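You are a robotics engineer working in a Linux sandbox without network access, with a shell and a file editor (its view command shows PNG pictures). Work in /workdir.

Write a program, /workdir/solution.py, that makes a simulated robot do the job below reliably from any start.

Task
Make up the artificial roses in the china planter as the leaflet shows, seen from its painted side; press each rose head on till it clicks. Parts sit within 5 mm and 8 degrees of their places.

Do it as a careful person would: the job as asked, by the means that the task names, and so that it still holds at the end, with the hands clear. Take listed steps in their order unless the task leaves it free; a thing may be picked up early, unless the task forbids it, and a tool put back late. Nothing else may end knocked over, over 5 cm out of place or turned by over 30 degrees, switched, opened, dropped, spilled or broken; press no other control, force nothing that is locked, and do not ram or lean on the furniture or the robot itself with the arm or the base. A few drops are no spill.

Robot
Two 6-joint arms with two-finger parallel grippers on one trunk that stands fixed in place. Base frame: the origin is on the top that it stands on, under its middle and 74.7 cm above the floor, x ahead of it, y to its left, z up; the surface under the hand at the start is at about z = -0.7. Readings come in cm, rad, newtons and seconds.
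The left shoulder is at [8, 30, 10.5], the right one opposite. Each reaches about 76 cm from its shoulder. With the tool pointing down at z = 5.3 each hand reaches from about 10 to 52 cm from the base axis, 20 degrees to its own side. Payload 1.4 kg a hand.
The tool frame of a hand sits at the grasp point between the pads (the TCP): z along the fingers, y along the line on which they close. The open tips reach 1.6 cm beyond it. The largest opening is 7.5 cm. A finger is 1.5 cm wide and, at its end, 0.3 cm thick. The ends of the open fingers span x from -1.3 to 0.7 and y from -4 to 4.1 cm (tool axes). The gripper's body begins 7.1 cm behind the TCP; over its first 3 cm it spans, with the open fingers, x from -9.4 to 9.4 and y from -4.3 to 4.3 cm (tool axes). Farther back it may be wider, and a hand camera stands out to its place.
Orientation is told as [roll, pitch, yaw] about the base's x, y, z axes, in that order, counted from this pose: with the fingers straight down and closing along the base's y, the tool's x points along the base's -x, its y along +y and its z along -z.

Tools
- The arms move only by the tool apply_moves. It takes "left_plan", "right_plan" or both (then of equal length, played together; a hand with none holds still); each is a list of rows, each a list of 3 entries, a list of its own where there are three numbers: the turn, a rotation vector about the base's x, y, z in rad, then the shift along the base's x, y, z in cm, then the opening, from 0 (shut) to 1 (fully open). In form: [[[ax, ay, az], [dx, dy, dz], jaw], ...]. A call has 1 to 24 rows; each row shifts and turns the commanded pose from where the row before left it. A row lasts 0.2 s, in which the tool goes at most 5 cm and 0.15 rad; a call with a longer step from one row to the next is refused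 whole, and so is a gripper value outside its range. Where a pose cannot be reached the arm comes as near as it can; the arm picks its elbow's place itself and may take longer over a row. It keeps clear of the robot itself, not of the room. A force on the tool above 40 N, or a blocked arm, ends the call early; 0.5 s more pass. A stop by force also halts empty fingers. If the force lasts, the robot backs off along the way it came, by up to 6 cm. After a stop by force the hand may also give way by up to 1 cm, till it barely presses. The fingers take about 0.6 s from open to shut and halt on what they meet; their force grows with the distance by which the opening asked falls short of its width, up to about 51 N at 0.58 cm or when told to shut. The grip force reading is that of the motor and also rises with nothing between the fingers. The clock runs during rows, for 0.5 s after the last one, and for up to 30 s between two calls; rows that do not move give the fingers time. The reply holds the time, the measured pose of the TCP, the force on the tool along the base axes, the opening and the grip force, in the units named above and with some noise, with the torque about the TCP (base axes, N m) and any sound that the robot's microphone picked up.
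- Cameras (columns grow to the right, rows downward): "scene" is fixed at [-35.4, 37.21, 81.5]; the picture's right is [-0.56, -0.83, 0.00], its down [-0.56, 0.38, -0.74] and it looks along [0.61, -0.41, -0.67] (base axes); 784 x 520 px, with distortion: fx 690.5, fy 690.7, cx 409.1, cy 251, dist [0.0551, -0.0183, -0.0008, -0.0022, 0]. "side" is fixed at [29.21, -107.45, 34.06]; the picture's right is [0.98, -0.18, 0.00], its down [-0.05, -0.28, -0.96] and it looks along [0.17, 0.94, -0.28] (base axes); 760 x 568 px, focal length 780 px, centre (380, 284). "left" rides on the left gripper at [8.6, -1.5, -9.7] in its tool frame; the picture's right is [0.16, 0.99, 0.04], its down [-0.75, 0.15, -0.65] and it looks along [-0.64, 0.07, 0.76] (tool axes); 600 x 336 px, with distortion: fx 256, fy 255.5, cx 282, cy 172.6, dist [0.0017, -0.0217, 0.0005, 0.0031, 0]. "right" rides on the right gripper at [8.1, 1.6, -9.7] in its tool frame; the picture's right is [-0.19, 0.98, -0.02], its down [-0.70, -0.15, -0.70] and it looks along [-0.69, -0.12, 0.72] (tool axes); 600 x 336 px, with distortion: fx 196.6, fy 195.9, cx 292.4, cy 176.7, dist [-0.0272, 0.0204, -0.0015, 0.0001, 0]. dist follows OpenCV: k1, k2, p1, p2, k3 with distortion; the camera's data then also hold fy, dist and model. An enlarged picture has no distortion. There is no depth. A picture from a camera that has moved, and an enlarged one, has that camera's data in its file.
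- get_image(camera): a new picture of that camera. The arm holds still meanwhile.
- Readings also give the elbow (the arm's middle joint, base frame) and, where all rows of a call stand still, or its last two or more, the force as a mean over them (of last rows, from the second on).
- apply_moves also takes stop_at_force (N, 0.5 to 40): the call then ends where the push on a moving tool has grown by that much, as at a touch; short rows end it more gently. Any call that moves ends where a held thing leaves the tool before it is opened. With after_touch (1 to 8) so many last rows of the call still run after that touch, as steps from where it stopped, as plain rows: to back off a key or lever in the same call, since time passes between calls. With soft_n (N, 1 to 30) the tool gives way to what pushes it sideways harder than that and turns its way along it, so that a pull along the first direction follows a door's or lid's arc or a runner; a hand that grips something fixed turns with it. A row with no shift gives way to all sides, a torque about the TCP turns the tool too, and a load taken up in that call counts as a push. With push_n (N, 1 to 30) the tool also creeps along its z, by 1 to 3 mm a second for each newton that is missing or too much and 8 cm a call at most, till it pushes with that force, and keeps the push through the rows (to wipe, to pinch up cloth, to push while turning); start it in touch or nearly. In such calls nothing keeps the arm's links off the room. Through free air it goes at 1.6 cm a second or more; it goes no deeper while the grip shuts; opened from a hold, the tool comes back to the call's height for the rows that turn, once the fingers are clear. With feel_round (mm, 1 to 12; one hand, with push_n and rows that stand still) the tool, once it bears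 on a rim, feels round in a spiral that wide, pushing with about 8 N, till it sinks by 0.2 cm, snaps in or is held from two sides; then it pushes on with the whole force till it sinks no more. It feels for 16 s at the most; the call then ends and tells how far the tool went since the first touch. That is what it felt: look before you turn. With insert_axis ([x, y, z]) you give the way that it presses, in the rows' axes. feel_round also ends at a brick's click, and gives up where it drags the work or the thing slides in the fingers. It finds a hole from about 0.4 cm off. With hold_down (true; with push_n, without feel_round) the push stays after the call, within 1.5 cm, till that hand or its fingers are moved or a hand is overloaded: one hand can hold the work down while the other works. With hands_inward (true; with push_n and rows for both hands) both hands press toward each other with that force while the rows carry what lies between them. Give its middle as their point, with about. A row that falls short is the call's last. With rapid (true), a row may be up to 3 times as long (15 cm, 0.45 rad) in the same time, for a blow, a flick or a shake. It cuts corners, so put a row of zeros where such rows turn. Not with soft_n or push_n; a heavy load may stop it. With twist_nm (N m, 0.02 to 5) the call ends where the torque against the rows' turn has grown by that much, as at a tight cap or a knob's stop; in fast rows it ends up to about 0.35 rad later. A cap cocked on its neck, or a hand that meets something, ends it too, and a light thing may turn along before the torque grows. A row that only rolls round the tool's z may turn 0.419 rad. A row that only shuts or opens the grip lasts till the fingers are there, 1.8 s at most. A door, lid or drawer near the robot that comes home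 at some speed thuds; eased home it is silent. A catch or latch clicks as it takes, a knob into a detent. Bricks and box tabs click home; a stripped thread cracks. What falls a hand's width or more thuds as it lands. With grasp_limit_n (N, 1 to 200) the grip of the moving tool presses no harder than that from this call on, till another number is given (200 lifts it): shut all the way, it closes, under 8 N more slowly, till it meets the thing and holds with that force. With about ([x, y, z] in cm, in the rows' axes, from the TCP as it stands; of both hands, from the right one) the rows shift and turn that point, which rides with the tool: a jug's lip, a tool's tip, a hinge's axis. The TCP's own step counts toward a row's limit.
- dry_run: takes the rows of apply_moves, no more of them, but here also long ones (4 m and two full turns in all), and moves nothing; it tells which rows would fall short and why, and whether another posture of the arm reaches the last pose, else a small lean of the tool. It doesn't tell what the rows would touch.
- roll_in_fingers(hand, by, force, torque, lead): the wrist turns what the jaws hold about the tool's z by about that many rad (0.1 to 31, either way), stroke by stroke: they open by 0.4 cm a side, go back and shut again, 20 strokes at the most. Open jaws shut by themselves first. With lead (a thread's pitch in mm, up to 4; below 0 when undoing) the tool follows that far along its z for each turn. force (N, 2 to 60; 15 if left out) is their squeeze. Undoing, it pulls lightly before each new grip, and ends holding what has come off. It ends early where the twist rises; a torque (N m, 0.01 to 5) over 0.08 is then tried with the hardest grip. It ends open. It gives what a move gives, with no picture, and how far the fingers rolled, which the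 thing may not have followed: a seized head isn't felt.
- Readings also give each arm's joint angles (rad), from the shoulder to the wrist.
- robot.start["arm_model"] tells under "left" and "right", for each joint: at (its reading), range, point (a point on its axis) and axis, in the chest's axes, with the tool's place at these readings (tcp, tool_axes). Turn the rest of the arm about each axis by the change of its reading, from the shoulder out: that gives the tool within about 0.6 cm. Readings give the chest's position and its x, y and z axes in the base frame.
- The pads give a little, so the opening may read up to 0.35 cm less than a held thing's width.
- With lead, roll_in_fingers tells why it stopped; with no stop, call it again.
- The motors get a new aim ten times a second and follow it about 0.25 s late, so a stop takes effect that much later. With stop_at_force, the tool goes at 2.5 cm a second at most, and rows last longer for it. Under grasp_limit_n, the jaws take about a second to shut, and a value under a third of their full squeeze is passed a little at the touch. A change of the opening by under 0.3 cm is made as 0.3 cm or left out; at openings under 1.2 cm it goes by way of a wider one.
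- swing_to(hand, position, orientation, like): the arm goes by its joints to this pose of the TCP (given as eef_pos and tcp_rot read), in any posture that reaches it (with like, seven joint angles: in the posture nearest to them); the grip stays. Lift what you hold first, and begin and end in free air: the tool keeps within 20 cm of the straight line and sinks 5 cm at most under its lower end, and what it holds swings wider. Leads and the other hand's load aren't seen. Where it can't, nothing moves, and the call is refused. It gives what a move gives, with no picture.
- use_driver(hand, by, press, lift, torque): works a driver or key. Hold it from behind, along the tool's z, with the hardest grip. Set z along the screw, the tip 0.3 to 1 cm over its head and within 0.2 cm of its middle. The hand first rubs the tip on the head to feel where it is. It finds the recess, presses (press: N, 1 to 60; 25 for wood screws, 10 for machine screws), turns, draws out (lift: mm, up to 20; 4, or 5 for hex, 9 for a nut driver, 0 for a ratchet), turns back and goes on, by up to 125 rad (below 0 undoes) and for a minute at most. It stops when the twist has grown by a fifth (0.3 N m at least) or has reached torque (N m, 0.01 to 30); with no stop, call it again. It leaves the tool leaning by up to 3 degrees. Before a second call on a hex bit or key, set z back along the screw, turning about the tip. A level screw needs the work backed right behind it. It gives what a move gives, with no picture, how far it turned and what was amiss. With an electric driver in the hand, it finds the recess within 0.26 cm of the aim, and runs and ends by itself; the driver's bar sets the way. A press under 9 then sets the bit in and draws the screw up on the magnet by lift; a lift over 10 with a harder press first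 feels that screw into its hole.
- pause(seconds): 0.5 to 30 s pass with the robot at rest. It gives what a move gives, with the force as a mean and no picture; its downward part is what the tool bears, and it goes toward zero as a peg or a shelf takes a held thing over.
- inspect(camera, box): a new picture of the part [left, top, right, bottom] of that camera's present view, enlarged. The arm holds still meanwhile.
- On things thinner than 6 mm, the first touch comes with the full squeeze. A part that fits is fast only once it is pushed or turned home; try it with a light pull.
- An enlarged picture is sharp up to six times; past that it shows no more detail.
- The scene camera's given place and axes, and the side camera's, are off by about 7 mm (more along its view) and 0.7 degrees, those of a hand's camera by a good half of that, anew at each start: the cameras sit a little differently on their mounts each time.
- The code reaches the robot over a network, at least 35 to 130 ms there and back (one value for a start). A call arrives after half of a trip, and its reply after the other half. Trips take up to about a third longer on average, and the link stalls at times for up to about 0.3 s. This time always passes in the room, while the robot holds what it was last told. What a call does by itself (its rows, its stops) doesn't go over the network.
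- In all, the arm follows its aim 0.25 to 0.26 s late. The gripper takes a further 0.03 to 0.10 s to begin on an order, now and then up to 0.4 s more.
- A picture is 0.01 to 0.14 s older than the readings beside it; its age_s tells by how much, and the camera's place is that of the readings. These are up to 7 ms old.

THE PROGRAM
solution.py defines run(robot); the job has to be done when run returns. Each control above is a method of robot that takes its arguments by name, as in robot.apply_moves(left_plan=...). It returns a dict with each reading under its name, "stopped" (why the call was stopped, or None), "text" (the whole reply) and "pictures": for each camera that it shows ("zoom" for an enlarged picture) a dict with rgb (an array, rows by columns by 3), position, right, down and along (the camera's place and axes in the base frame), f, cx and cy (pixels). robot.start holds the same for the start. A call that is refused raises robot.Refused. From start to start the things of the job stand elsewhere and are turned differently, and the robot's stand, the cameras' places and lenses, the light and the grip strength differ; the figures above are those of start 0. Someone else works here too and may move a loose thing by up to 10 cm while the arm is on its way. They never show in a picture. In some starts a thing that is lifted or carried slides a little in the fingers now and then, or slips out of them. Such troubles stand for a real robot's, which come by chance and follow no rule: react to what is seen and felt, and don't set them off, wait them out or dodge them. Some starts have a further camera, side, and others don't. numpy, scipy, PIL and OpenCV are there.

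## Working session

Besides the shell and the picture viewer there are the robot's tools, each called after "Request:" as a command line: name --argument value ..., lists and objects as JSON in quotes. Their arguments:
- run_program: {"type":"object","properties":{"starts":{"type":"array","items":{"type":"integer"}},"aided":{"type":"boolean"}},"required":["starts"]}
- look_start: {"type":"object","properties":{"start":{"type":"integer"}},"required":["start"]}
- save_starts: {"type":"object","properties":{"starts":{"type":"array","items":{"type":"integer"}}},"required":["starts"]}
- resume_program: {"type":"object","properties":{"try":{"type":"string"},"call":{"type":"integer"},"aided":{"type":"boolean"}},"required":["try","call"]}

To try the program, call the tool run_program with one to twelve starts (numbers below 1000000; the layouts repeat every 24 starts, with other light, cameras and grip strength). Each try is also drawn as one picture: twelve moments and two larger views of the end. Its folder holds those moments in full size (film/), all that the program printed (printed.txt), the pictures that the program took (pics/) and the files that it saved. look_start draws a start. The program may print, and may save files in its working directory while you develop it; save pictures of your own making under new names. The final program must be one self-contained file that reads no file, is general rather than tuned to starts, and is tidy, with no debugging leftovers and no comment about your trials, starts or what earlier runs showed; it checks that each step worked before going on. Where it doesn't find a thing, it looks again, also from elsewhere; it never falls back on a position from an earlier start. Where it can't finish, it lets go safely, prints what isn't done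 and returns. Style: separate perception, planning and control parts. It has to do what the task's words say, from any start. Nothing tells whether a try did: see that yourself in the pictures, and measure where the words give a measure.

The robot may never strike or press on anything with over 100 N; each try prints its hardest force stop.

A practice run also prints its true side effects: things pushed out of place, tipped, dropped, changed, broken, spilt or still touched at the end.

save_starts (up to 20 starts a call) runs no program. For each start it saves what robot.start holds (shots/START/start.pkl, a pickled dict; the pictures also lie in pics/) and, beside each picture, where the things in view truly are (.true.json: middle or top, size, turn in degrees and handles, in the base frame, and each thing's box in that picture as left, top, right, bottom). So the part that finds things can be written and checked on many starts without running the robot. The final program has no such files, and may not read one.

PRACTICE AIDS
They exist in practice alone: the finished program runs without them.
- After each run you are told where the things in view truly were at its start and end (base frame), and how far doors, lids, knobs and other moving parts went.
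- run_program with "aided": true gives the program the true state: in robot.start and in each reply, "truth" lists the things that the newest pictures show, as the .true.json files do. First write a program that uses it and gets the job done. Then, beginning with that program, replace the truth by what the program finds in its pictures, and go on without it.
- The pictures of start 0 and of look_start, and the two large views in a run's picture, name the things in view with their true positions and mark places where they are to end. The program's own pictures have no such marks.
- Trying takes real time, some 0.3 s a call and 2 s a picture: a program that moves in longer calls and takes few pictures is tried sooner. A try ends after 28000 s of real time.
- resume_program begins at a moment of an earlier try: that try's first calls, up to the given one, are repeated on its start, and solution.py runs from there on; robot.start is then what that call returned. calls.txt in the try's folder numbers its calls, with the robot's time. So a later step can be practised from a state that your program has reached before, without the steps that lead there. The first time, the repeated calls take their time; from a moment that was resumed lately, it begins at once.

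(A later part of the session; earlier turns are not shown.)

View /tmp/a.png

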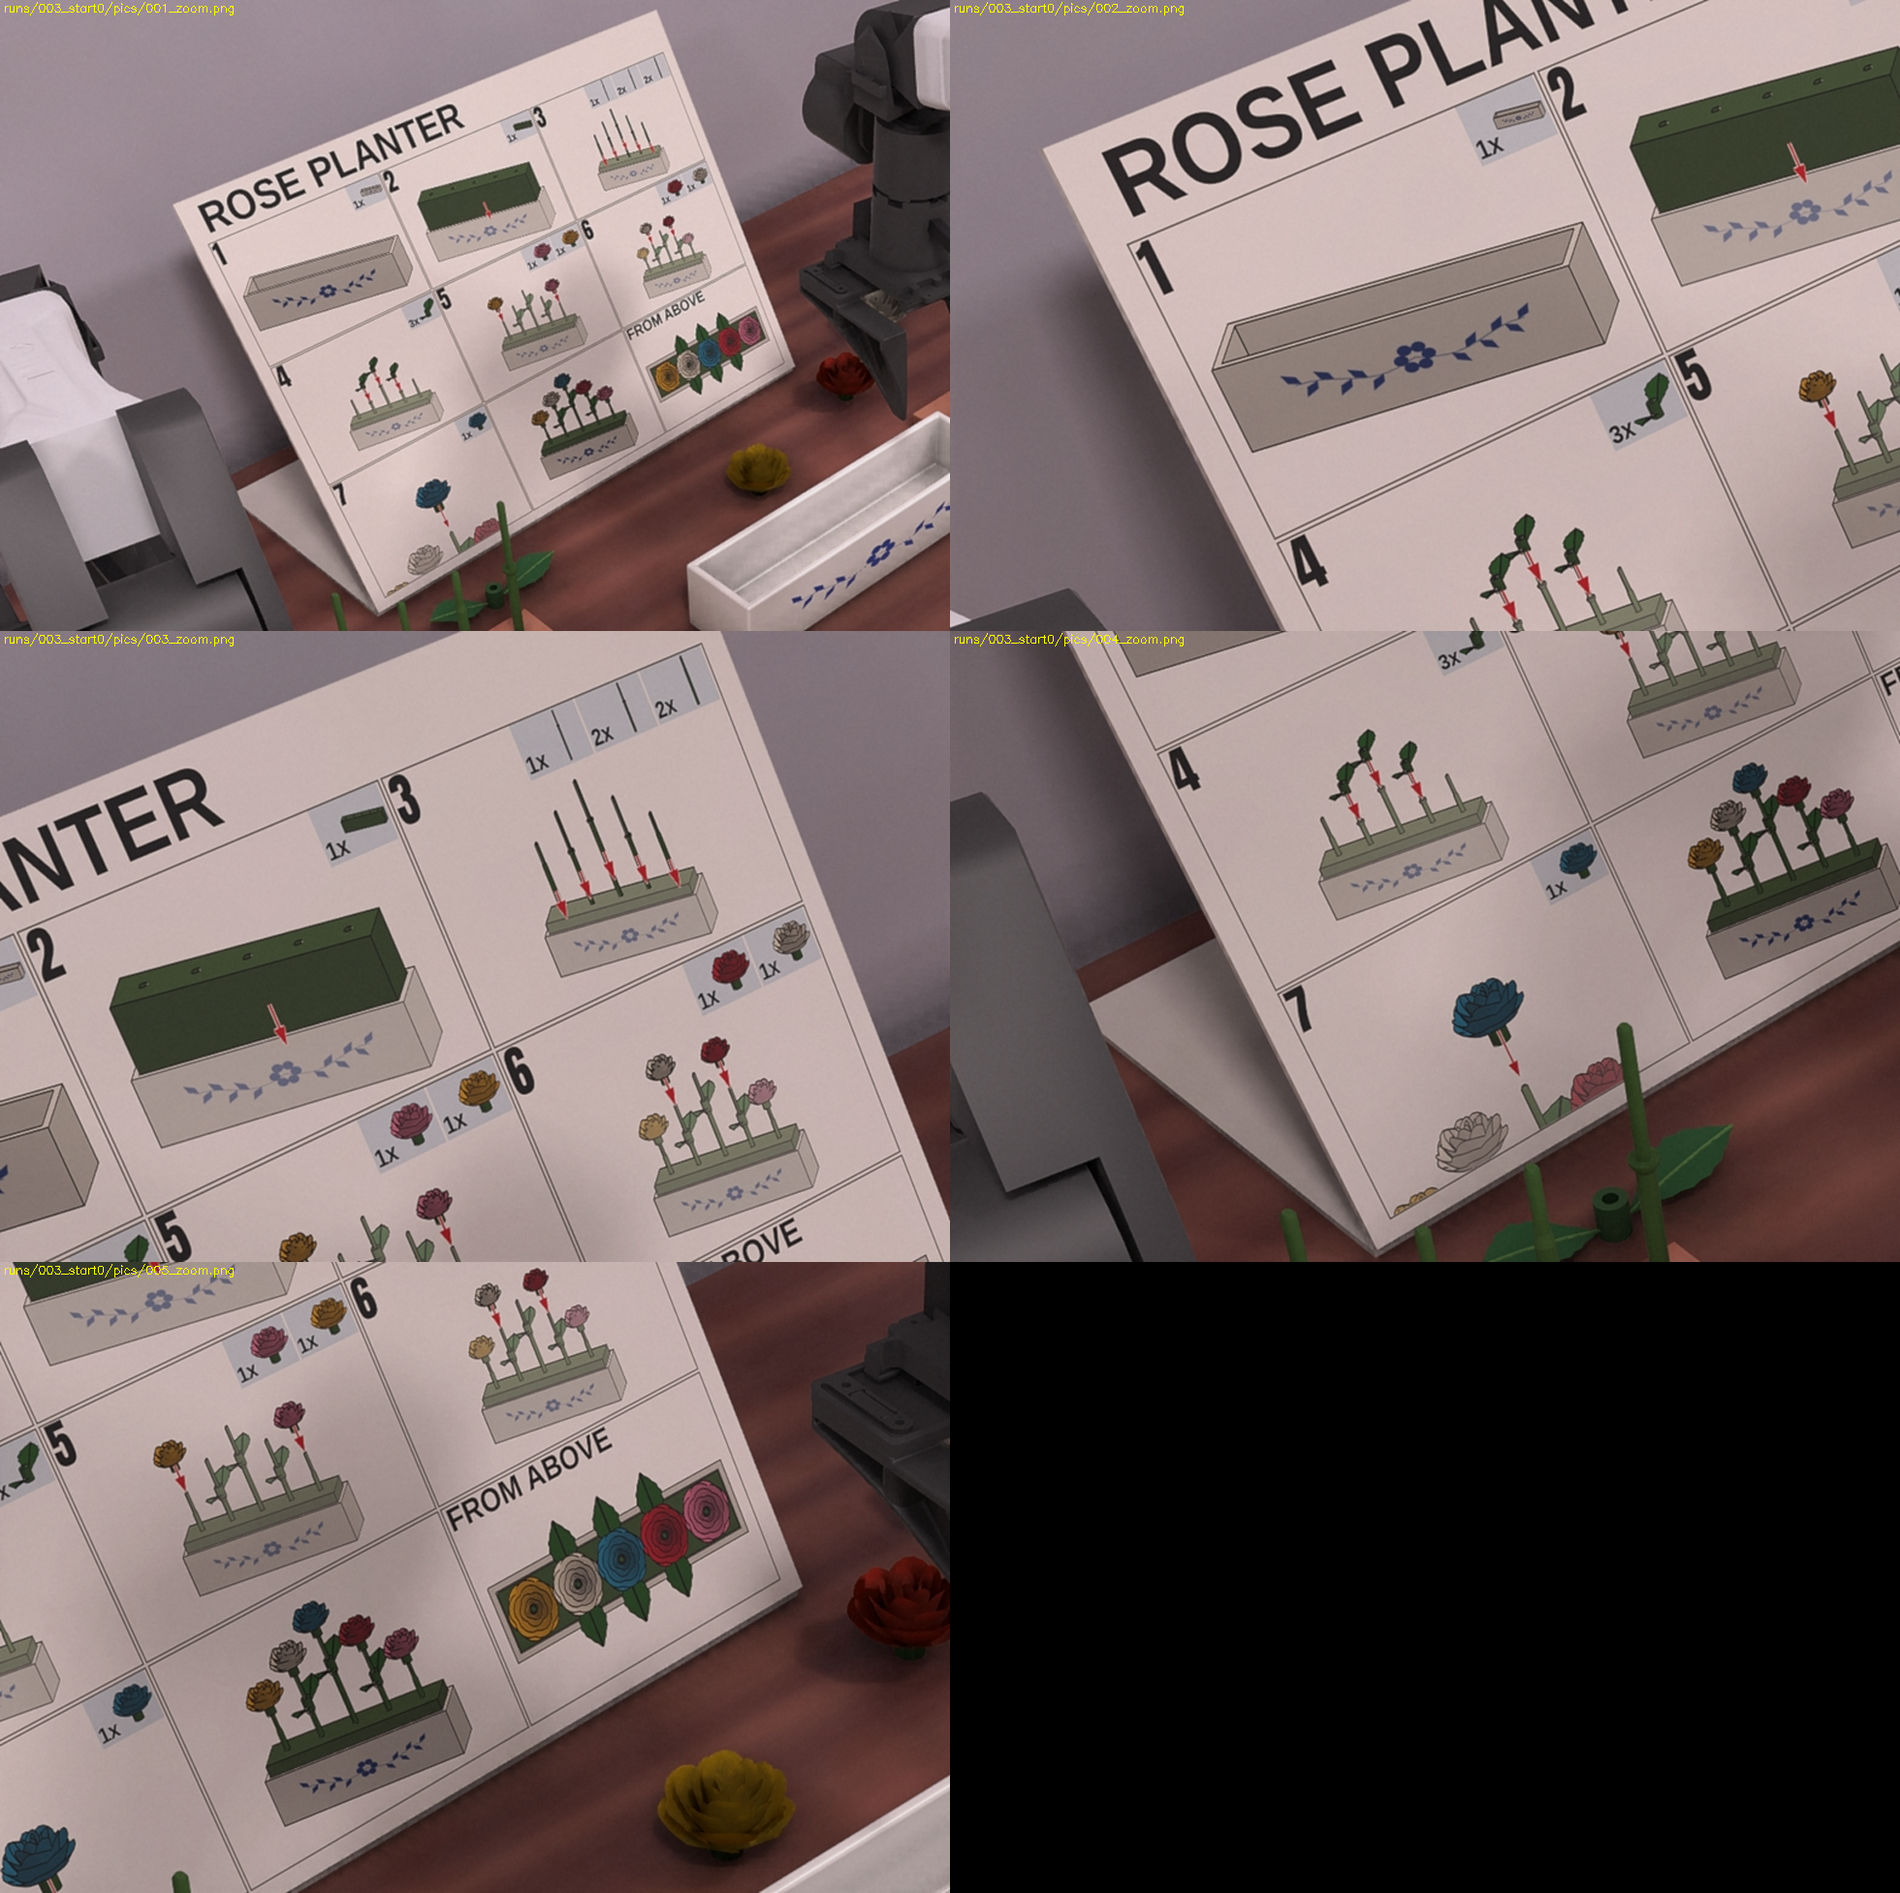

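View /tmp/b.png

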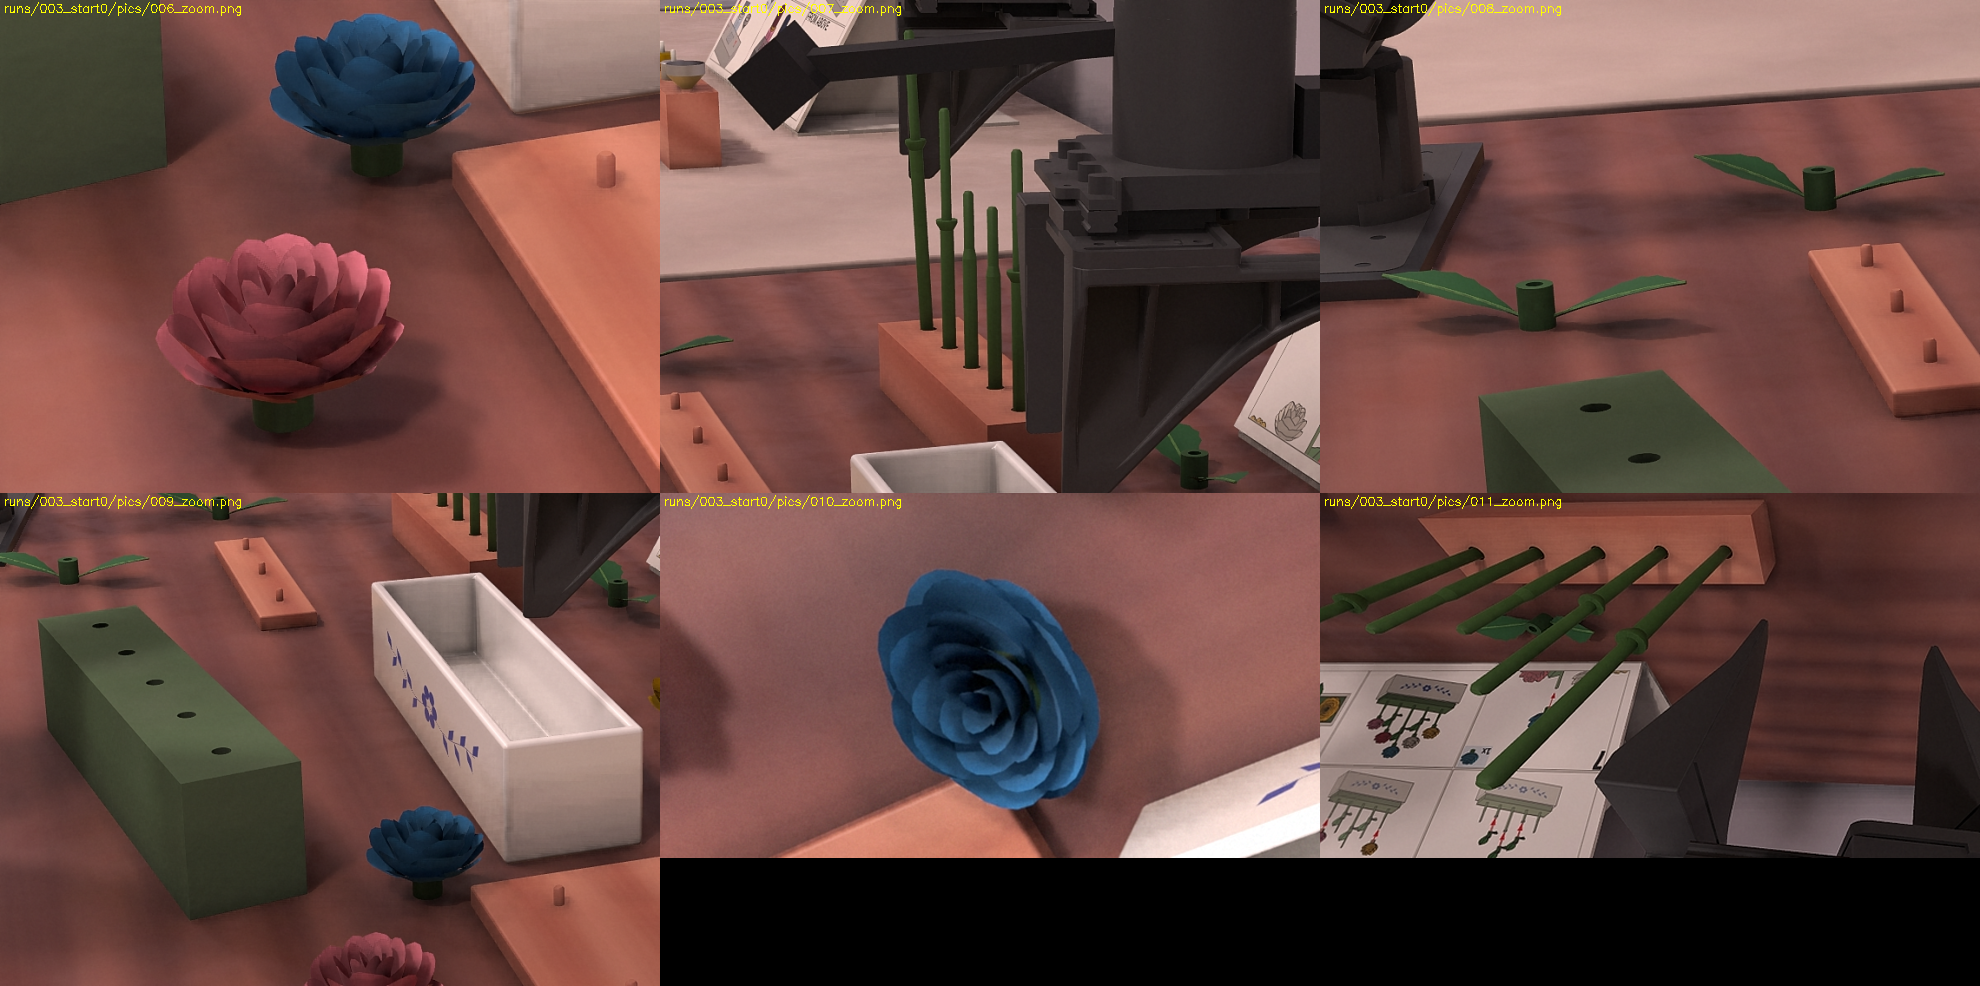

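```bash
cd /workdir; cat > dev/tab2.py <<'E'
import pickle, json, glob, numpy as np, os
from scipy.spatial.transform import Rotation as Ro
R0=np.diag([-1.,1,-1])
for i in sorted(int(d) for d in os.listdir('shots')):
    s=pickle.load(open(f'shots/{i}/start.pkl','rb'))
    th={}
    for f in glob.glob(f'shots/{i}/pics/*.true.json'):
        for t in json.load(open(f))['things']:
            th[t['name']]=t
    g=lambda n:th[n]['size'] if n in th else None
    o=''
    for h in('left','right'):
        R=Ro.from_euler('xyz',s[h+'_tcp_rot']).as_matrix()@R0
        p=s['pictures'][h]; o+=str(np.round(R.T@(p['position']-s[h+'_eef_pos']),1))+str(np.round(R.T@p['along'],2))
    print(i,'S' if 'side' in s['pictures'] else '-',g('china planter'),g('stem block'),g('long flower stem')[2],g('red rose head')[0],g('leaf pair')[1],g('rose planter leaflet'),th['china planter']['foot_top_z'][0],np.round(s['pictures']['scene']['position']),o if i<8 else '')
E
python3 dev/tab2.py
```

```text
0 S [26.5, 6.5, 5.7] [25.1, 5.1, 6.1] 18.4 4.7 11.1 [43.7, 20.0, 27.6] -0.7 [-35.  37.  82.] [ 8.6 -1.6 -9.6][-0.64  0.07  0.76][ 8.1  1.6 -9.6][-0.69 -0.12  0.72]
1 S [27.3, 6.7, 5.9] [25.9, 5.3, 6.3] 18.9 4.9 11.4 [42.8, 19.6, 27.0] -0.1 [ -7. -53.  86.] [ 8.3 -2.2 -9.5][-0.61  0.2   0.77][ 7.8  1.  -9.2][-0.63 -0.12  0.77]
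2 S [25.1, 6.2, 5.4] [23.8, 4.9, 5.8] 17.4 4.5 10.5 [43.4, 19.9, 27.4] -0.2 [-22. -67.  93.] [ 7.9 -2.  -9.7][-0.71  0.11  0.7 ][ 8.5  2.  -9.5][-0.69 -0.12  0.71]
3 S [28.5, 7.0, 6.2] [27.0, 5.5, 6.6] 19.8 5.1 11.9 None -0.6 [  11. -115.  109.] [ 8.6 -1.8 -9.5][-0.64  0.14  0.76][ 7.7  1.6 -9.2][-0.68 -0.13  0.72]
4 S [25.7, 6.3, 5.6] [24.4, 5.0, 6.0] 17.9 4.6 10.8 None -0.8 [ -8. -62.  70.] [ 7.8 -2.2 -9.7][-0.6   0.09  0.79][ 8.1  2.2 -9.2][-0.61 -0.18  0.77]
5 S [25.8, 6.4, 5.6] [24.4, 5.0, 6.0] 17.9 4.6 10.8 [45.3, 20.8, 28.6] -0.8 [  15. -106.   68.] [ 7.8 -1.9 -9.3][-0.71  0.09  0.7 ][ 8.2  1.5 -9.4][-0.58 -0.16  0.8 ]
6 S [28.2, 6.9, 6.1] [26.7, 5.5, 6.5] 19.6 5.1 11.8 [40.6, 18.6, 25.6] -1.0 [-16. -55.  79.] [ 8.1 -1.7 -9.4][-0.68  0.1   0.73][ 8.5  1.3 -9.4][-0.59 -0.08  0.8 ]
7 S [25.9, 6.4, 5.6] [24.6, 5.0, 6.0] 18.0 4.6 10.8 [40.7, 18.7, 25.7] -0.1 [-18.  39.  97.] [ 7.6 -1.4 -9.2][-0.59  0.06  0.8 ][ 7.8  1.5 -9.3][-0.61 -0.09  0.79]
8 S [24.8, 6.1, 5.4] [23.5, 4.8, 5.7] 17.2 4.4 10.4 [44.3, 20.3, 28.0] -0.9 [-19. -13.  90.] 
9 S [27.1, 6.7, 5.9] [25.7, 5.3, 6.3] 18.8 4.8 11.3 None -0.6 [ -8. 139. 142.] 
10 S [27.9, 6.9, 6.0] [26.4, 5.4, 6.5] 19.4 5.0 11.7 [41.0, 18.8, 25.9] -0.1 [-31. -64. 118.] 
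11 S [27.8, 6.8, 6.0] [26.3, 5.4, 6.4] 19.3 5.0 11.6 [42.3, 19.4, 26.7] -0.6 [-37. -68.  72.] 
12 S [26.5, 6.5, 5.7] [25.2, 5.2, 6.1] 18.4 4.8 11.1 [39.6, 18.2, 25.0] -0.5 [-26. -96. 153.] 
13 S [28.8, 7.1, 6.2] [27.3, 5.6, 6.7] 20.0 5.2 12.0 None -0.4 [ -58. -107.  117.] 
14 S [24.9, 6.1, 5.4] [23.6, 4.8, 5.8] 17.3 4.5 10.4 None -0.6 [-51.  80. 107.] 
15 S [28.4, 7.0, 6.1] [26.9, 5.5, 6.6] 19.7 5.1 11.9 [43.8, 20.1, 27.7] 0.0 [57. 57. 84.] 
16 S [26.9, 6.6, 5.8] [25.5, 5.2, 6.2] 18.7 4.8 11.2 [43.1, 19.7, 27.2] -0.7 [ 13. -46. 100.] 
17 S [28.7, 7.1, 6.2] [27.2, 5.6, 6.6] 19.9 5.1 12.0 [42.9, 19.7, 27.1] -0.3 [ -66. -100.  127.] 
18 S [28.5, 7.0, 6.2] [27.0, 5.5, 6.6] 19.8 5.1 11.9 [39.7, 18.2, 25.1] -0.8 [60. 73. 74.] 
19 S [25.7, 6.3, 5.6] [24.4, 5.0, 6.0] 17.9 4.6 10.8 None -0.8 [-15.  96. 109.] 
20 S [26.7, 6.6, 5.8] [25.3, 5.2, 6.2] 18.5 4.8 11.1 None -0.9 [-15.  41.  89.] 
21 S [27.9, 6.9, 6.0] [26.5, 5.4, 6.5] 19.4 5.0 11.7 [40.6, 18.6, 25.7] -0.5 [  7. -66.  90.] 
22 S [27.2, 6.7, 5.9] [25.8, 5.3, 6.3] 18.9 4.9 11.4 None -0.8 [-29.  29.  72.] 
23 S [25.1, 6.2, 5.4] [23.8, 4.9, 5.8] 17.4 4.5 10.5 [42.1, 19.3, 26.6] -0.6 [ -1. -71. 122.] 
24 S [26.5, 6.5, 5.7] [25.1, 5.1, 6.1] 18.4 4.7 11.1 [43.7, 20.0, 27.6] -0.7 [  6. -65.  98.] 
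25 S [27.3, 6.7, 5.9] [25.9, 5.3, 6.3] 18.9 4.9 11.4 [42.8, 19.6, 27.0] -0.1 [69. 61. 65.] 
26 S [25.1, 6.2, 5.4] [23.8, 4.9, 5.8] 17.4 4.5 10.5 [43.4, 19.9, 27.4] -0.2 [-38. -66. 129.] 
27 S [28.5, 7.0, 6.2] [27.0, 5.5, 6.6] 19.8 5.1 11.9 None -0.6 [  18. -127.   96.] 
28 S [25.7, 6.3, 5.6] [24.4, 5.0, 6.0] 17.9 4.6 10.8 None -0.8 [ 24. 125.  81.] 
29 S [25.8, 6.4, 5.6] [24.4, 5.0, 6.0] 17.9 4.6 10.8 [45.3, 20.8, 28.6] -0.8 [  -3. -132.   87.] 
30 S [28.2, 6.9, 6.1] [26.7, 5.5, 6.5] 19.6 5.1 11.8 [40.6, 18.6, 25.6] -1.0 [-17.  90. 115.] 
31 S [25.9, 6.4, 5.6] [24.6, 5.0, 6.0] 18.0 4.6 10.8 [40.7, 18.7, 25.7] -0.1 [-27.  67. 122.] 
32 S [24.8, 6.1, 5.4] [23.5, 4.8, 5.7] 17.2 4.4 10.4 [44.3, 20.3, 28.0] -0.9 [-16. -18.  90.] 
33 S [27.1, 6.7, 5.9] [25.7, 5.3, 6.3] 18.8 4.8 11.3 None -0.6 [13. 98. 80.] 
34 S [27.9, 6.9, 6.0] [26.4, 5.4, 6.5] 19.4 5.0 11.7 [41.0, 18.8, 25.9] -0.1 [-10. -55.  89.] 
35 S [27.8, 6.8, 6.0] [26.3, 5.4, 6.4] 19.3 5.0 11.6 [42.3, 19.4, 26.7] -0.6 [-33.  75. 159.] 
36 S [26.5, 6.5, 5.7] [25.2, 5.2, 6.1] 18.4 4.8 11.1 [39.6, 18.2, 25.0] -0.5 [-14. -82. 116.] 
37 S [28.8, 7.1, 6.2] [27.3, 5.6, 6.7] 20.0 5.2 12.0 None -0.4 [ -33. -108.  134.] 
38 S [24.9, 6.1, 5.4] [23.6, 4.8, 5.8] 17.3 4.5 10.4 None -0.6 [ -43. -115.  115.] 
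39 S [28.4, 7.0, 6.1] [26.9, 5.5, 6.6] 19.7 5.1 11.9 [43.8, 20.1, 27.7] 0.0 [ 70. -66.  79.] 
```

Request:
look_start --start 13

```text
clock: 0.0
left_eef_pos: [16.18, 53.82, 12.67]
left_tcp_rot: [-0.005, -0.007, 0.0]
left_wrist_force: [-0.1, -0.3, 0.0]
left_moment: [0.01, 0.03, 0.0]
left_gripper_width: 7.51
left_finger_force: 0.2
left_joint angles: [-1.026, 0.026, 0.0, 1.791, 1.325, 1.562, -1.026]
left_elbow: [7.39, 32.3, 36.9]
right_eef_pos: [39.39, -29.44, 11.96]
right_tcp_rot: [0.011, 0.023, -0.001]
right_wrist_force: [-0.6, -0.4, 0.1]
right_moment: [0.01, -0.06, -0.01]
right_gripper_width: 7.51
right_finger_force: 0.0
right_joint angles: [0.009, 0.438, 0.0, 1.314, 1.412, 1.56, 0.012]
right_elbow: [19.2, -29.89, 34.39]
chest position: [-0.01, 0.0, 10.5]
chest axes: [[1.0, 0.0, 0.0], [0.0, 1.0, 0.0], [0.0, 0.0, 1.0]]
pictures: runs/004_start13/pics/000_scene.png, runs/004_start13/pics/000_right.png, runs/004_start13/pics/000_left.png, runs/004_start13/pics/000_side.png
```

```bash
cd /workdir; cat > dev/fitkin.py <<'E'
import pickle, numpy as np
from scipy.spatial.transform import Rotation as Ro
from scipy.optimize import least_squares
R0=np.diag([-1.,1,-1])
rx=lambda a:Ro.from_rotvec([a,0,0]).as_matrix(); ry=lambda a:Ro.from_rotvec([0,a,0]).as_matrix(); rz=lambda a:Ro.from_rotvec([0,0,a]).as_matrix()
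def fk(q,sg,p):
    L1,L2,off,L3,L4,ox,oy=p
    R=rz(q[0]); P=np.array([6,30*sg,10.5])+R@[2,0,0]
    R=R@ry(q[1]); P=P+R@[0,0,L1]
    P=P+R@ry(q[2]-off)@[0,0,L2]; R=R@ry(q[2]+q[3])
    P=P+R@[0,0,L3]; R=R@rx(q[4])@rz(q[5]); P=P+R@[ox,oy*sg,L4]
    return P,R
D=[]
for i in range(40):
    s=pickle.load(open(f'shots/{i}/start.pkl','rb'))
    for h,sg in(('left',1),('right',-1)):
        m=s['arm_model'][h]; a=m['at']
        q=np.array([-sg*a[0],a[1],a[3],a[4],-sg*(a[5]-np.pi/2),-sg*a[6]])
        D.append((q,sg,np.array(m['tcp'])+[0,0,10.5],np.array(m['tool_axes']).T,np.array(s[h+'_eef_pos'])))
def res(p):
    return np.concatenate([np.r_[fk(q,sg,p)[0]-P,10*Ro.from_matrix(fk(q,sg,p)[1]@R.T).as_rotvec()] for q,sg,P,R,_ in D])
o=least_squares(res,[26.4,25.2,.24,7.4,16.6,4.4,0]); print(o.x,np.abs(o.fun).max())
print(np.abs(np.array([d[2]-d[4] for d in D])).max(0))
m=s['arm_model']['left'];P=np.array(m['point']);A=np.array(m['axis'])
print(np.linalg.norm(P[3]-P[1]),np.linalg.norm(P[4]-P[3]),abs((P[5]-P[4])@np.cross(A[4],A[5])))
E
python3 dev/fitkin.py
```

```text
[ 2.64041945e+01  2.52243230e+01  2.41278076e-01  7.47377862e+00
  1.65850254e+01  4.39984728e+00 -1.63604772e-03] 0.008629675448815988
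[0.02 0.03 0.03]
26.399640149062638 25.22366547510492 7.3945551171999995
```

```bash
cd /workdir; mkdir -p src exp; cat > src/00_head.py <<'E'
import math
import numpy as np
import cv2
from scipy import ndimage
from scipy.optimize import least_squares, linear_sum_assignment
from scipy.spatial.transform import Rotation
E
cat > src/10_geom.py <<'E'


# =============================================================================================
# Geometry and kinematics (cm, rad; a pose is a 4 x 4 matrix in the base frame)
# =============================================================================================

UP = np.array([0.0, 0.0, 1.0])
TOOL_DOWN = np.diag([-1.0, 1.0, -1.0])
SIDE = {"left": 1.0, "right": -1.0}
SHOULDER_OUT, UPPER_ARM, FOREARM, FOREARM_BEND = 2.0, 26.40, 25.224, 0.2412
WRIST_LINK, HAND_LENGTH, HAND_CRANK = 7.40, 16.66, 4.40
JOINT_LOW = np.array([-2.58, -1.535, 0.035, -1.535, -1.535, -2.059])
JOINT_HIGH = np.array([2.58, 2.059, 3.054, 1.535, 1.535, 2.059])
FULL_OPENING = 7.5


def unit(v):
    v = np.asarray(v, float)
    return v / max(np.linalg.norm(v), 1e-12)


def wrap(angle, period=2 * math.pi):
    return (angle + period / 2) % period - period / 2


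def heading(angle):
    return np.array([math.cos(angle), math.sin(angle), 0.0])


def bearing(v):
    return math.atan2(v[1], v[0])


def rot_x(a):
    c, s = math.cos(a), math.sin(a)
    return np.array([[1, 0, 0], [0, c, -s], [0, s, c]])


def rot_y(a):
    c, s = math.cos(a), math.sin(a)
    return np.array([[c, 0, s], [0, 1, 0], [-s, 0, c]])


def rot_z(a):
    c, s = math.cos(a), math.sin(a)
    return np.array([[c, -s, 0], [s, c, 0], [0, 0, 1]])


def rot_exp(vector):
    return cv2.Rodrigues(np.array(vector, float))[0]


def rot_log(matrix):
    return Rotation.from_matrix(matrix).as_rotvec()


def rot_between(a, b):
    """The smallest rotation that turns direction a into direction b."""
    axis = np.cross(unit(a), unit(b))
    return rot_exp(unit(axis) * math.atan2(np.linalg.norm(axis), unit(a) @ unit(b)))


def pose(rotation=np.eye(3), position=(0, 0, 0)):
    T = np.eye(4)
    T[:3, :3], T[:3, 3] = rotation, position
    return T


def small_pose(six):
    return pose(rot_exp(six[:3]), six[3:6])


def inverse(T):
    return pose(T[:3, :3].T, -T[:3, :3].T @ T[:3, 3])


def apply(T, points):
    return np.asarray(points, float) @ T[:3, :3].T + T[:3, 3]


def shifted(T, shift):
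    return pose(T[:3, :3], T[:3, 3] + shift)


def tool_rotation(azimuth, tilt):
    """Fingers leaning by tilt from straight down toward azimuth, closing on a level line."""
    return rot_z(azimuth) @ rot_y(-tilt) @ TOOL_DOWN


def arm_foot(hand):
    return np.array([6.0, 30.0 * SIDE[hand], 10.5])


def link_poses(hand, q):
    """Poses after each of the six joints, and last that of the tool."""
    R = rot_z(q[0])
    links = [pose(R, arm_foot(hand))]
    p = arm_foot(hand) + SHOULDER_OUT * R[:, 0]
    R = R @ rot_y(q[1])
    links.append(pose(R, p))
    p = p + UPPER_ARM * R[:, 2]
    R = R @ rot_y(q[2] - FOREARM_BEND)
    links.append(pose(R, p))
    p = p + FOREARM * R[:, 2]
    R = R @ rot_y(q[3] + FOREARM_BEND)
    links.append(pose(R, p))
    p = p + WRIST_LINK * R[:, 2]
    R = R @ rot_x(q[4])
    links.append(pose(R, p))
    R = R @ rot_z(q[5])
    links.append(pose(R, p))
    links.append(pose(R, p + HAND_CRANK * R[:, 0] + HAND_LENGTH * R[:, 2]))
    return links


def forward(hand, q):
    return link_poses(hand, q)[-1]


def solve_joints(hand, T, margin=0.0):
    """Joint angles for a tool pose, or None if it is out of reach."""
    R = T[:3, :3]
    wrist = T[:3, 3] - HAND_CRANK * R[:, 0] - HAND_LENGTH * R[:, 2] - arm_foot(hand)
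    q1 = bearing(wrist)
    M = rot_z(-q1) @ R
    q5 = -math.asin(max(-1.0, min(1.0, M[1, 2])))
    pitch = math.atan2(M[0, 2], M[2, 2]) % (2 * math.pi)
    q6 = math.atan2(M[1, 0], M[1, 1])
    out = math.hypot(wrist[0], wrist[1]) - SHOULDER_OUT - WRIST_LINK * math.sin(pitch)
    up = wrist[2] - WRIST_LINK * math.cos(pitch)
    c = (out * out + up * up - UPPER_ARM ** 2 - FOREARM ** 2) / (2 * UPPER_ARM * FOREARM)
    if not -1 < c < math.cos(0.2 + 2 * margin):
        return None
    bend = math.acos(c)
    q2 = math.atan2(out, up) - math.atan2(FOREARM * math.sin(bend), UPPER_ARM + FOREARM * c)
    q3 = bend + FOREARM_BEND
    q = np.array([q1, q2, q3, pitch - q2 - q3, q5, q6])
    if np.any(q < JOINT_LOW + margin) or np.any(q > JOINT_HIGH - margin):
        return None
    return q
E
cat > exp/base1.py <<'E'

import pickle, time
def read_pose(r,h):
    return pose(Rotation.from_euler('xyz',r[h+'_tcp_rot']).as_matrix()@TOOL_DOWN,r[h+'_eef_pos'])
def read_q(r,h):
    a=r[h+'_joint angles']; sg=SIDE[h]
    return np.array([-sg*a[0],a[1],a[3],a[4],-sg*(a[5]-np.pi/2),-sg*a[6]])
class X:
    def __init__(s,robot):
        s.robot=robot; s.r=robot.start; s.log=[]; s.jaw={'left':1,'right':1}
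    def rows(s,h,rows,**k):
        for i in range(0,len(rows),24):
            s.r=s.robot.apply_moves(**{h+'_plan':rows[i:i+24]},**k)
            if s.r['stopped']: print('STOP',s.r['stopped']); break
        return s.r
    def step(s,h,d=(0,0,0),w=(0,0,0),n=1,still=0,**k):
        return s.rows(h,[[list(np.array(w)/n),list(np.array(d)/n),s.jaw[h]]]*n+[[[0,0,0],[0,0,0],s.jaw[h]]]*still,**k)
    def goq(s,h,q):
        q0=read_q(s.r,h)
        n=1
        while True:
            Ts=[forward(h,q0+(q-q0)*t) for t in np.linspace(0,1,n+1)]
            rows=[[list(rot_log(b[:3,:3]@a[:3,:3].T)),list(b[:3,3]-a[:3,3]),s.jaw[h]] for a,b in zip(Ts,Ts[1:])]
            if max(np.linalg.norm(r[0]) for r in rows)<0.12 and max(np.linalg.norm(r[1]) for r in rows)<3.5: break
            n+=1
        return s.rows(h,rows)
    def go(s,h,T):
        q=solve_joints(h,T)
        if q is None: print('unreach',h,T[:3,3]); return None
        return s.goq(h,q)
np.set_printoptions(precision=3,suppress=True,linewidth=200)
E
cat > exp/e1.py <<'E'
def run(robot):
    x=X(robot); h='right'
    t0=time.time()
    def show(tag,T):
        M=read_pose(x.r,h); q=solve_joints(h,T)
        print(tag,'t',x.r['clock'],'dp',M[:3,3]-T[:3,3],'dq',np.round(1000*(solve_joints(h,M)-q),1),'F',x.r[h+'_wrist_force'])
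    T=read_pose(x.r,h)
    for i in range(3): x.step(h); show('still',T)
    T=pose(tool_rotation(0.3,0.8),[42,-25,25]); x.go(h,T); show('go',T)
    for i in range(3): x.step(h); show('still',T)
    x.r=robot.pause(seconds=3); show('pause',T)
    for ax in range(3):
        for sg in(1,-1):
            for i in range(8):
                d=np.zeros(3); d[ax]=0.1*sg; T=shifted(T,d); x.step(h,d); show(f'ax{ax} {sg}',T)
    for k in range(3):
        for ax in range(3):
            for sg in(1,-1):
                d=np.zeros(3); d[ax]=2*sg; T=shifted(T,d); x.step(h,d,n=[1,4,12][k]); show(f'big{k} ax{ax} {sg}',T)
    print(time.time()-t0)
E
cat > dev/build.py <<'E'
import sys
open('/workdir/solution.py','w').write(''.join(open(f).read() for f in sys.argv[1:]))
E
python3 dev/build.py src/00_head.py src/10_geom.py exp/base1.py exp/e1.py
```

```text
(no output)
```

Request:
run_program --starts '[0]'

```text
start 0: the program ran to its end; ended at 80 s after 74 calls; force stops 0; side effects: none; picture: runs/005_start0/film.png
truly, at the start (base frame, cm): china planter middle [39.2, -20.8, 2.2], turned -81.0 degrees; stem block middle [23.0, -24.7, 2.4], turned -71.0 degrees; short flower stem middle [40.9, 13.1, 5.7], turned -80.0 degrees; medium flower stem middle [42.4, 5.0, 7.4], turned -80.0 degrees; leaf pair middle [50.2, 3.3, 0.2], turned -171.0 degrees; long flower stem middle [39.2, 21.3, 9.1], turned -80.0 degrees; leaf pair middle [14.9, 14.4, 0.2], turned 76.0 degrees; medium flower stem middle [40.2, 17.2, 7.4], turned -80.0 degrees; leaf pair middle [24.5, 30.1, 0.2], turned -115.0 degrees; short flower stem middle [41.6, 9.1, 5.7], turned -80.0 degrees; yellow rose head middle [50.1, -20.1, 1.0], turned 112.0 degrees; white rose head middle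 [63.2, -41.9, 1.0], turned 136.0 degrees; blue rose head middle [34.6, -36.6, 1.0], turned 9.0 degrees; red rose head middle [56.5, -33.3, 1.0], turned 170.0 degrees; pink rose head middle [31.6, -48.1, 1.0], turned -133.0 degrees; rose planter leaflet middle [67.7, -8.5, 13.1], turned -79.0 degrees
truly, at the end (base frame, cm): china planter middle [39.2, -20.8, 2.2], turned -81.0 degrees; stem block middle [23.0, -24.7, 2.4], turned -71.0 degrees; short flower stem middle [40.9, 13.1, 5.7], turned -80.0 degrees; medium flower stem middle [42.4, 5.0, 7.4], turned -80.0 degrees; leaf pair middle [50.2, 3.3, 0.2], turned -171.0 degrees; long flower stem middle [39.2, 21.3, 9.1], turned -80.0 degrees; leaf pair middle [14.9, 14.4, 0.2], turned 76.0 degrees; medium flower stem middle [40.2, 17.2, 7.4], turned -80.0 degrees; leaf pair middle [24.5, 30.1, 0.2], turned -115.0 degrees; short flower stem middle [41.6, 9.1, 5.7], turned -80.0 degrees; yellow rose head middle [50.1, -20.1, 1.0], turned 112.0 degrees; white rose head middle [63.2, -41.9, 1.0], turned 136.0 degrees; blue rose head middle [34.6, -36.6, 1.0], turned 9.0 degrees; red rose head middle [56.5, -33.3, 1.0], turned 170.0 degrees; pink rose head middle [31.6, -48.1, 1.0], turned -133.0 degrees; rose planter leaflet middle [67.7, -8.5, 13.1], turned -79.0 degrees
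.2 dp [ 0.07  0.04 -0.28] dq [ 4.4  1.6  8.4 -7.3  9.2  6.2] F [0.0, -0.1, -1.2]
ax2 -1 t 44.0 dp [ 0.07  0.05 -0.18] dq [ 4.8  3.   3.  -3.3  9.5  6.4] F [0.9, 1.0, 0.7]
ax2 -1 t 44.8 dp [ 0.09  0.04 -0.09] dq [ 4.3  4.9 -2.5  0.3  9.2  6.1] F [-0.1, 0.6, 1.9]
ax2 -1 t 45.6 dp [0.07 0.05 0.02] dq [ 4.5  5.8 -7.9  5.   8.6  5.5] F [1.1, 0.1, -0.7]
ax2 -1 t 46.4 dp [ 0.01  0.08 -0.13] dq [ 5.4  6.4 -5.2  6.6  8.7  6.1] F [1.8, 0.6, 1.5]
ax2 -1 t 47.2 dp [ 0.04  0.03 -0.08] dq [  3.7   9.9 -11.5  11.6   7.8   4.6] F [0.9, 0.8, 0.6]
ax2 -1 t 48.0 dp [ 0.05  0.05 -0.09] dq [  4.6  12.  -14.   14.    8.7   5. ] F [1.9, 0.4, 1.5]
ax2 -1 t 48.8 dp [ 0.05  0.02 -0.27] dq [ 3.3 12.4 -8.6 11.4  7.6  5. ] F [1.0, -0.3, 1.6]
big0 ax0 1 t 49.6 dp [-0.57 -0.03 -0.32] dq [  3.1 -12.   16.   10.3   7.4   4.9] F [-2.9, 0.5, -2.1]
big0 ax0 -1 t 50.4 dp [ 0.15 -0.08 -0.2 ] dq [-1.4 10.5 -5.9  4.2  2.5 -0.2] F [1.0, -0.1, 1.1]
big0 ax1 1 t 51.2 dp [-0.14 -0.06 -0.19] dq [-4.7  3.1 -1.4 10.5 -9.6 -5.9] F [0.2, -1.0, 0.4]
big0 ax1 -1 t 52.0 dp [ 0.15  0.17 -0.18] dq [ 7.4 10.5 -5.9  2.4  8.5  6.3] F [1.3, 1.1, 0.3]
big0 ax2 1 t 52.8 dp [-0.07  0.15  0.19] dq [  8.3 -13.5  12.7 -15.1  10.8   8.1] F [-1.7, 0.4, -2.0]
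big0 ax2 -1 t 53.6 dp [ 0.    0.03 -0.46] dq [ 4.  11.9 -2.5  9.7  8.4  5.6] F [1.9, 0.6, 2.4]
big1 ax0 1 t 55.0 dp [-0.52 -0.01 -0.34] dq [ 4.3 -9.7 14.1 10.4  9.8  7.1] F [-1.6, 0.9, -1.5]
big1 ax0 -1 t 56.4 dp [ 0.25 -0.07 -0.07] dq [ -0.5  12.8 -11.5   4.1   4.6   0.9] F [1.5, -0.5, 1.7]
big1 ax1 1 t 57.8 dp [-0.11 -0.07 -0.13] dq [-4.8  2.9 -2.6  9.7 -8.9 -5.8] F [-0.2, -0.2, 0.0]
big1 ax1 -1 t 59.3 dp [ 0.16  0.1  -0.15] dq [ 7.2  9.4 -5.5  1.4 13.   9.2] F [0.9, 0.8, -0.3]
big1 ax2 1 t 60.7 dp [-0.01  0.04  0.1 ] dq [  5.1  -9.5  10.6 -12.9  10.6   6.7] F [-1.5, 0.5, -1.5]
big1 ax2 -1 t 62.0 dp [-0.04 -0.03 -0.19] dq [ 1.8 10.1 -9.9 15.2  6.6  3.9] F [1.2, 0.3, 1.0]
big2 ax0 1 t 65.0 dp [-0.51  0.04 -0.23] dq [ 6.4 -8.9  9.4 13.  11.7  7.4] F [-1.0, 0.0, 0.2]
big2 ax0 -1 t 68.0 dp [ 0.12 -0.02 -0.07] dq [ 1.1  8.4 -7.7  4.8  4.3  0.6] F [2.5, -0.4, 1.6]
big2 ax1 1 t 71.0 dp [-0.19 -0.08 -0.17] dq [ -5.5   3.4  -3.7  14.6 -11.   -6.8] F [0.7, 0.0, 0.5]
big2 ax1 -1 t 74.0 dp [ 0.12  0.11 -0.14] dq [ 6.8 11.1 -9.3  6.7 11.2  8.4] F [0.1, -0.4, 0.1]
big2 ax2 1 t 77.0 dp [0.04 0.   0.08] dq [  3.2  -6.1   7.1 -10.5   8.4   5. ] F [-2.1, 0.6, -2.5]
big2 ax2 -1 t 80.0 dp [ 0.07  0.   -0.2 ] dq [  2.7  14.9 -14.3  15.6   7.3   4.4] F [1.0, 0.6, 1.2]
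47.59795546531677
```

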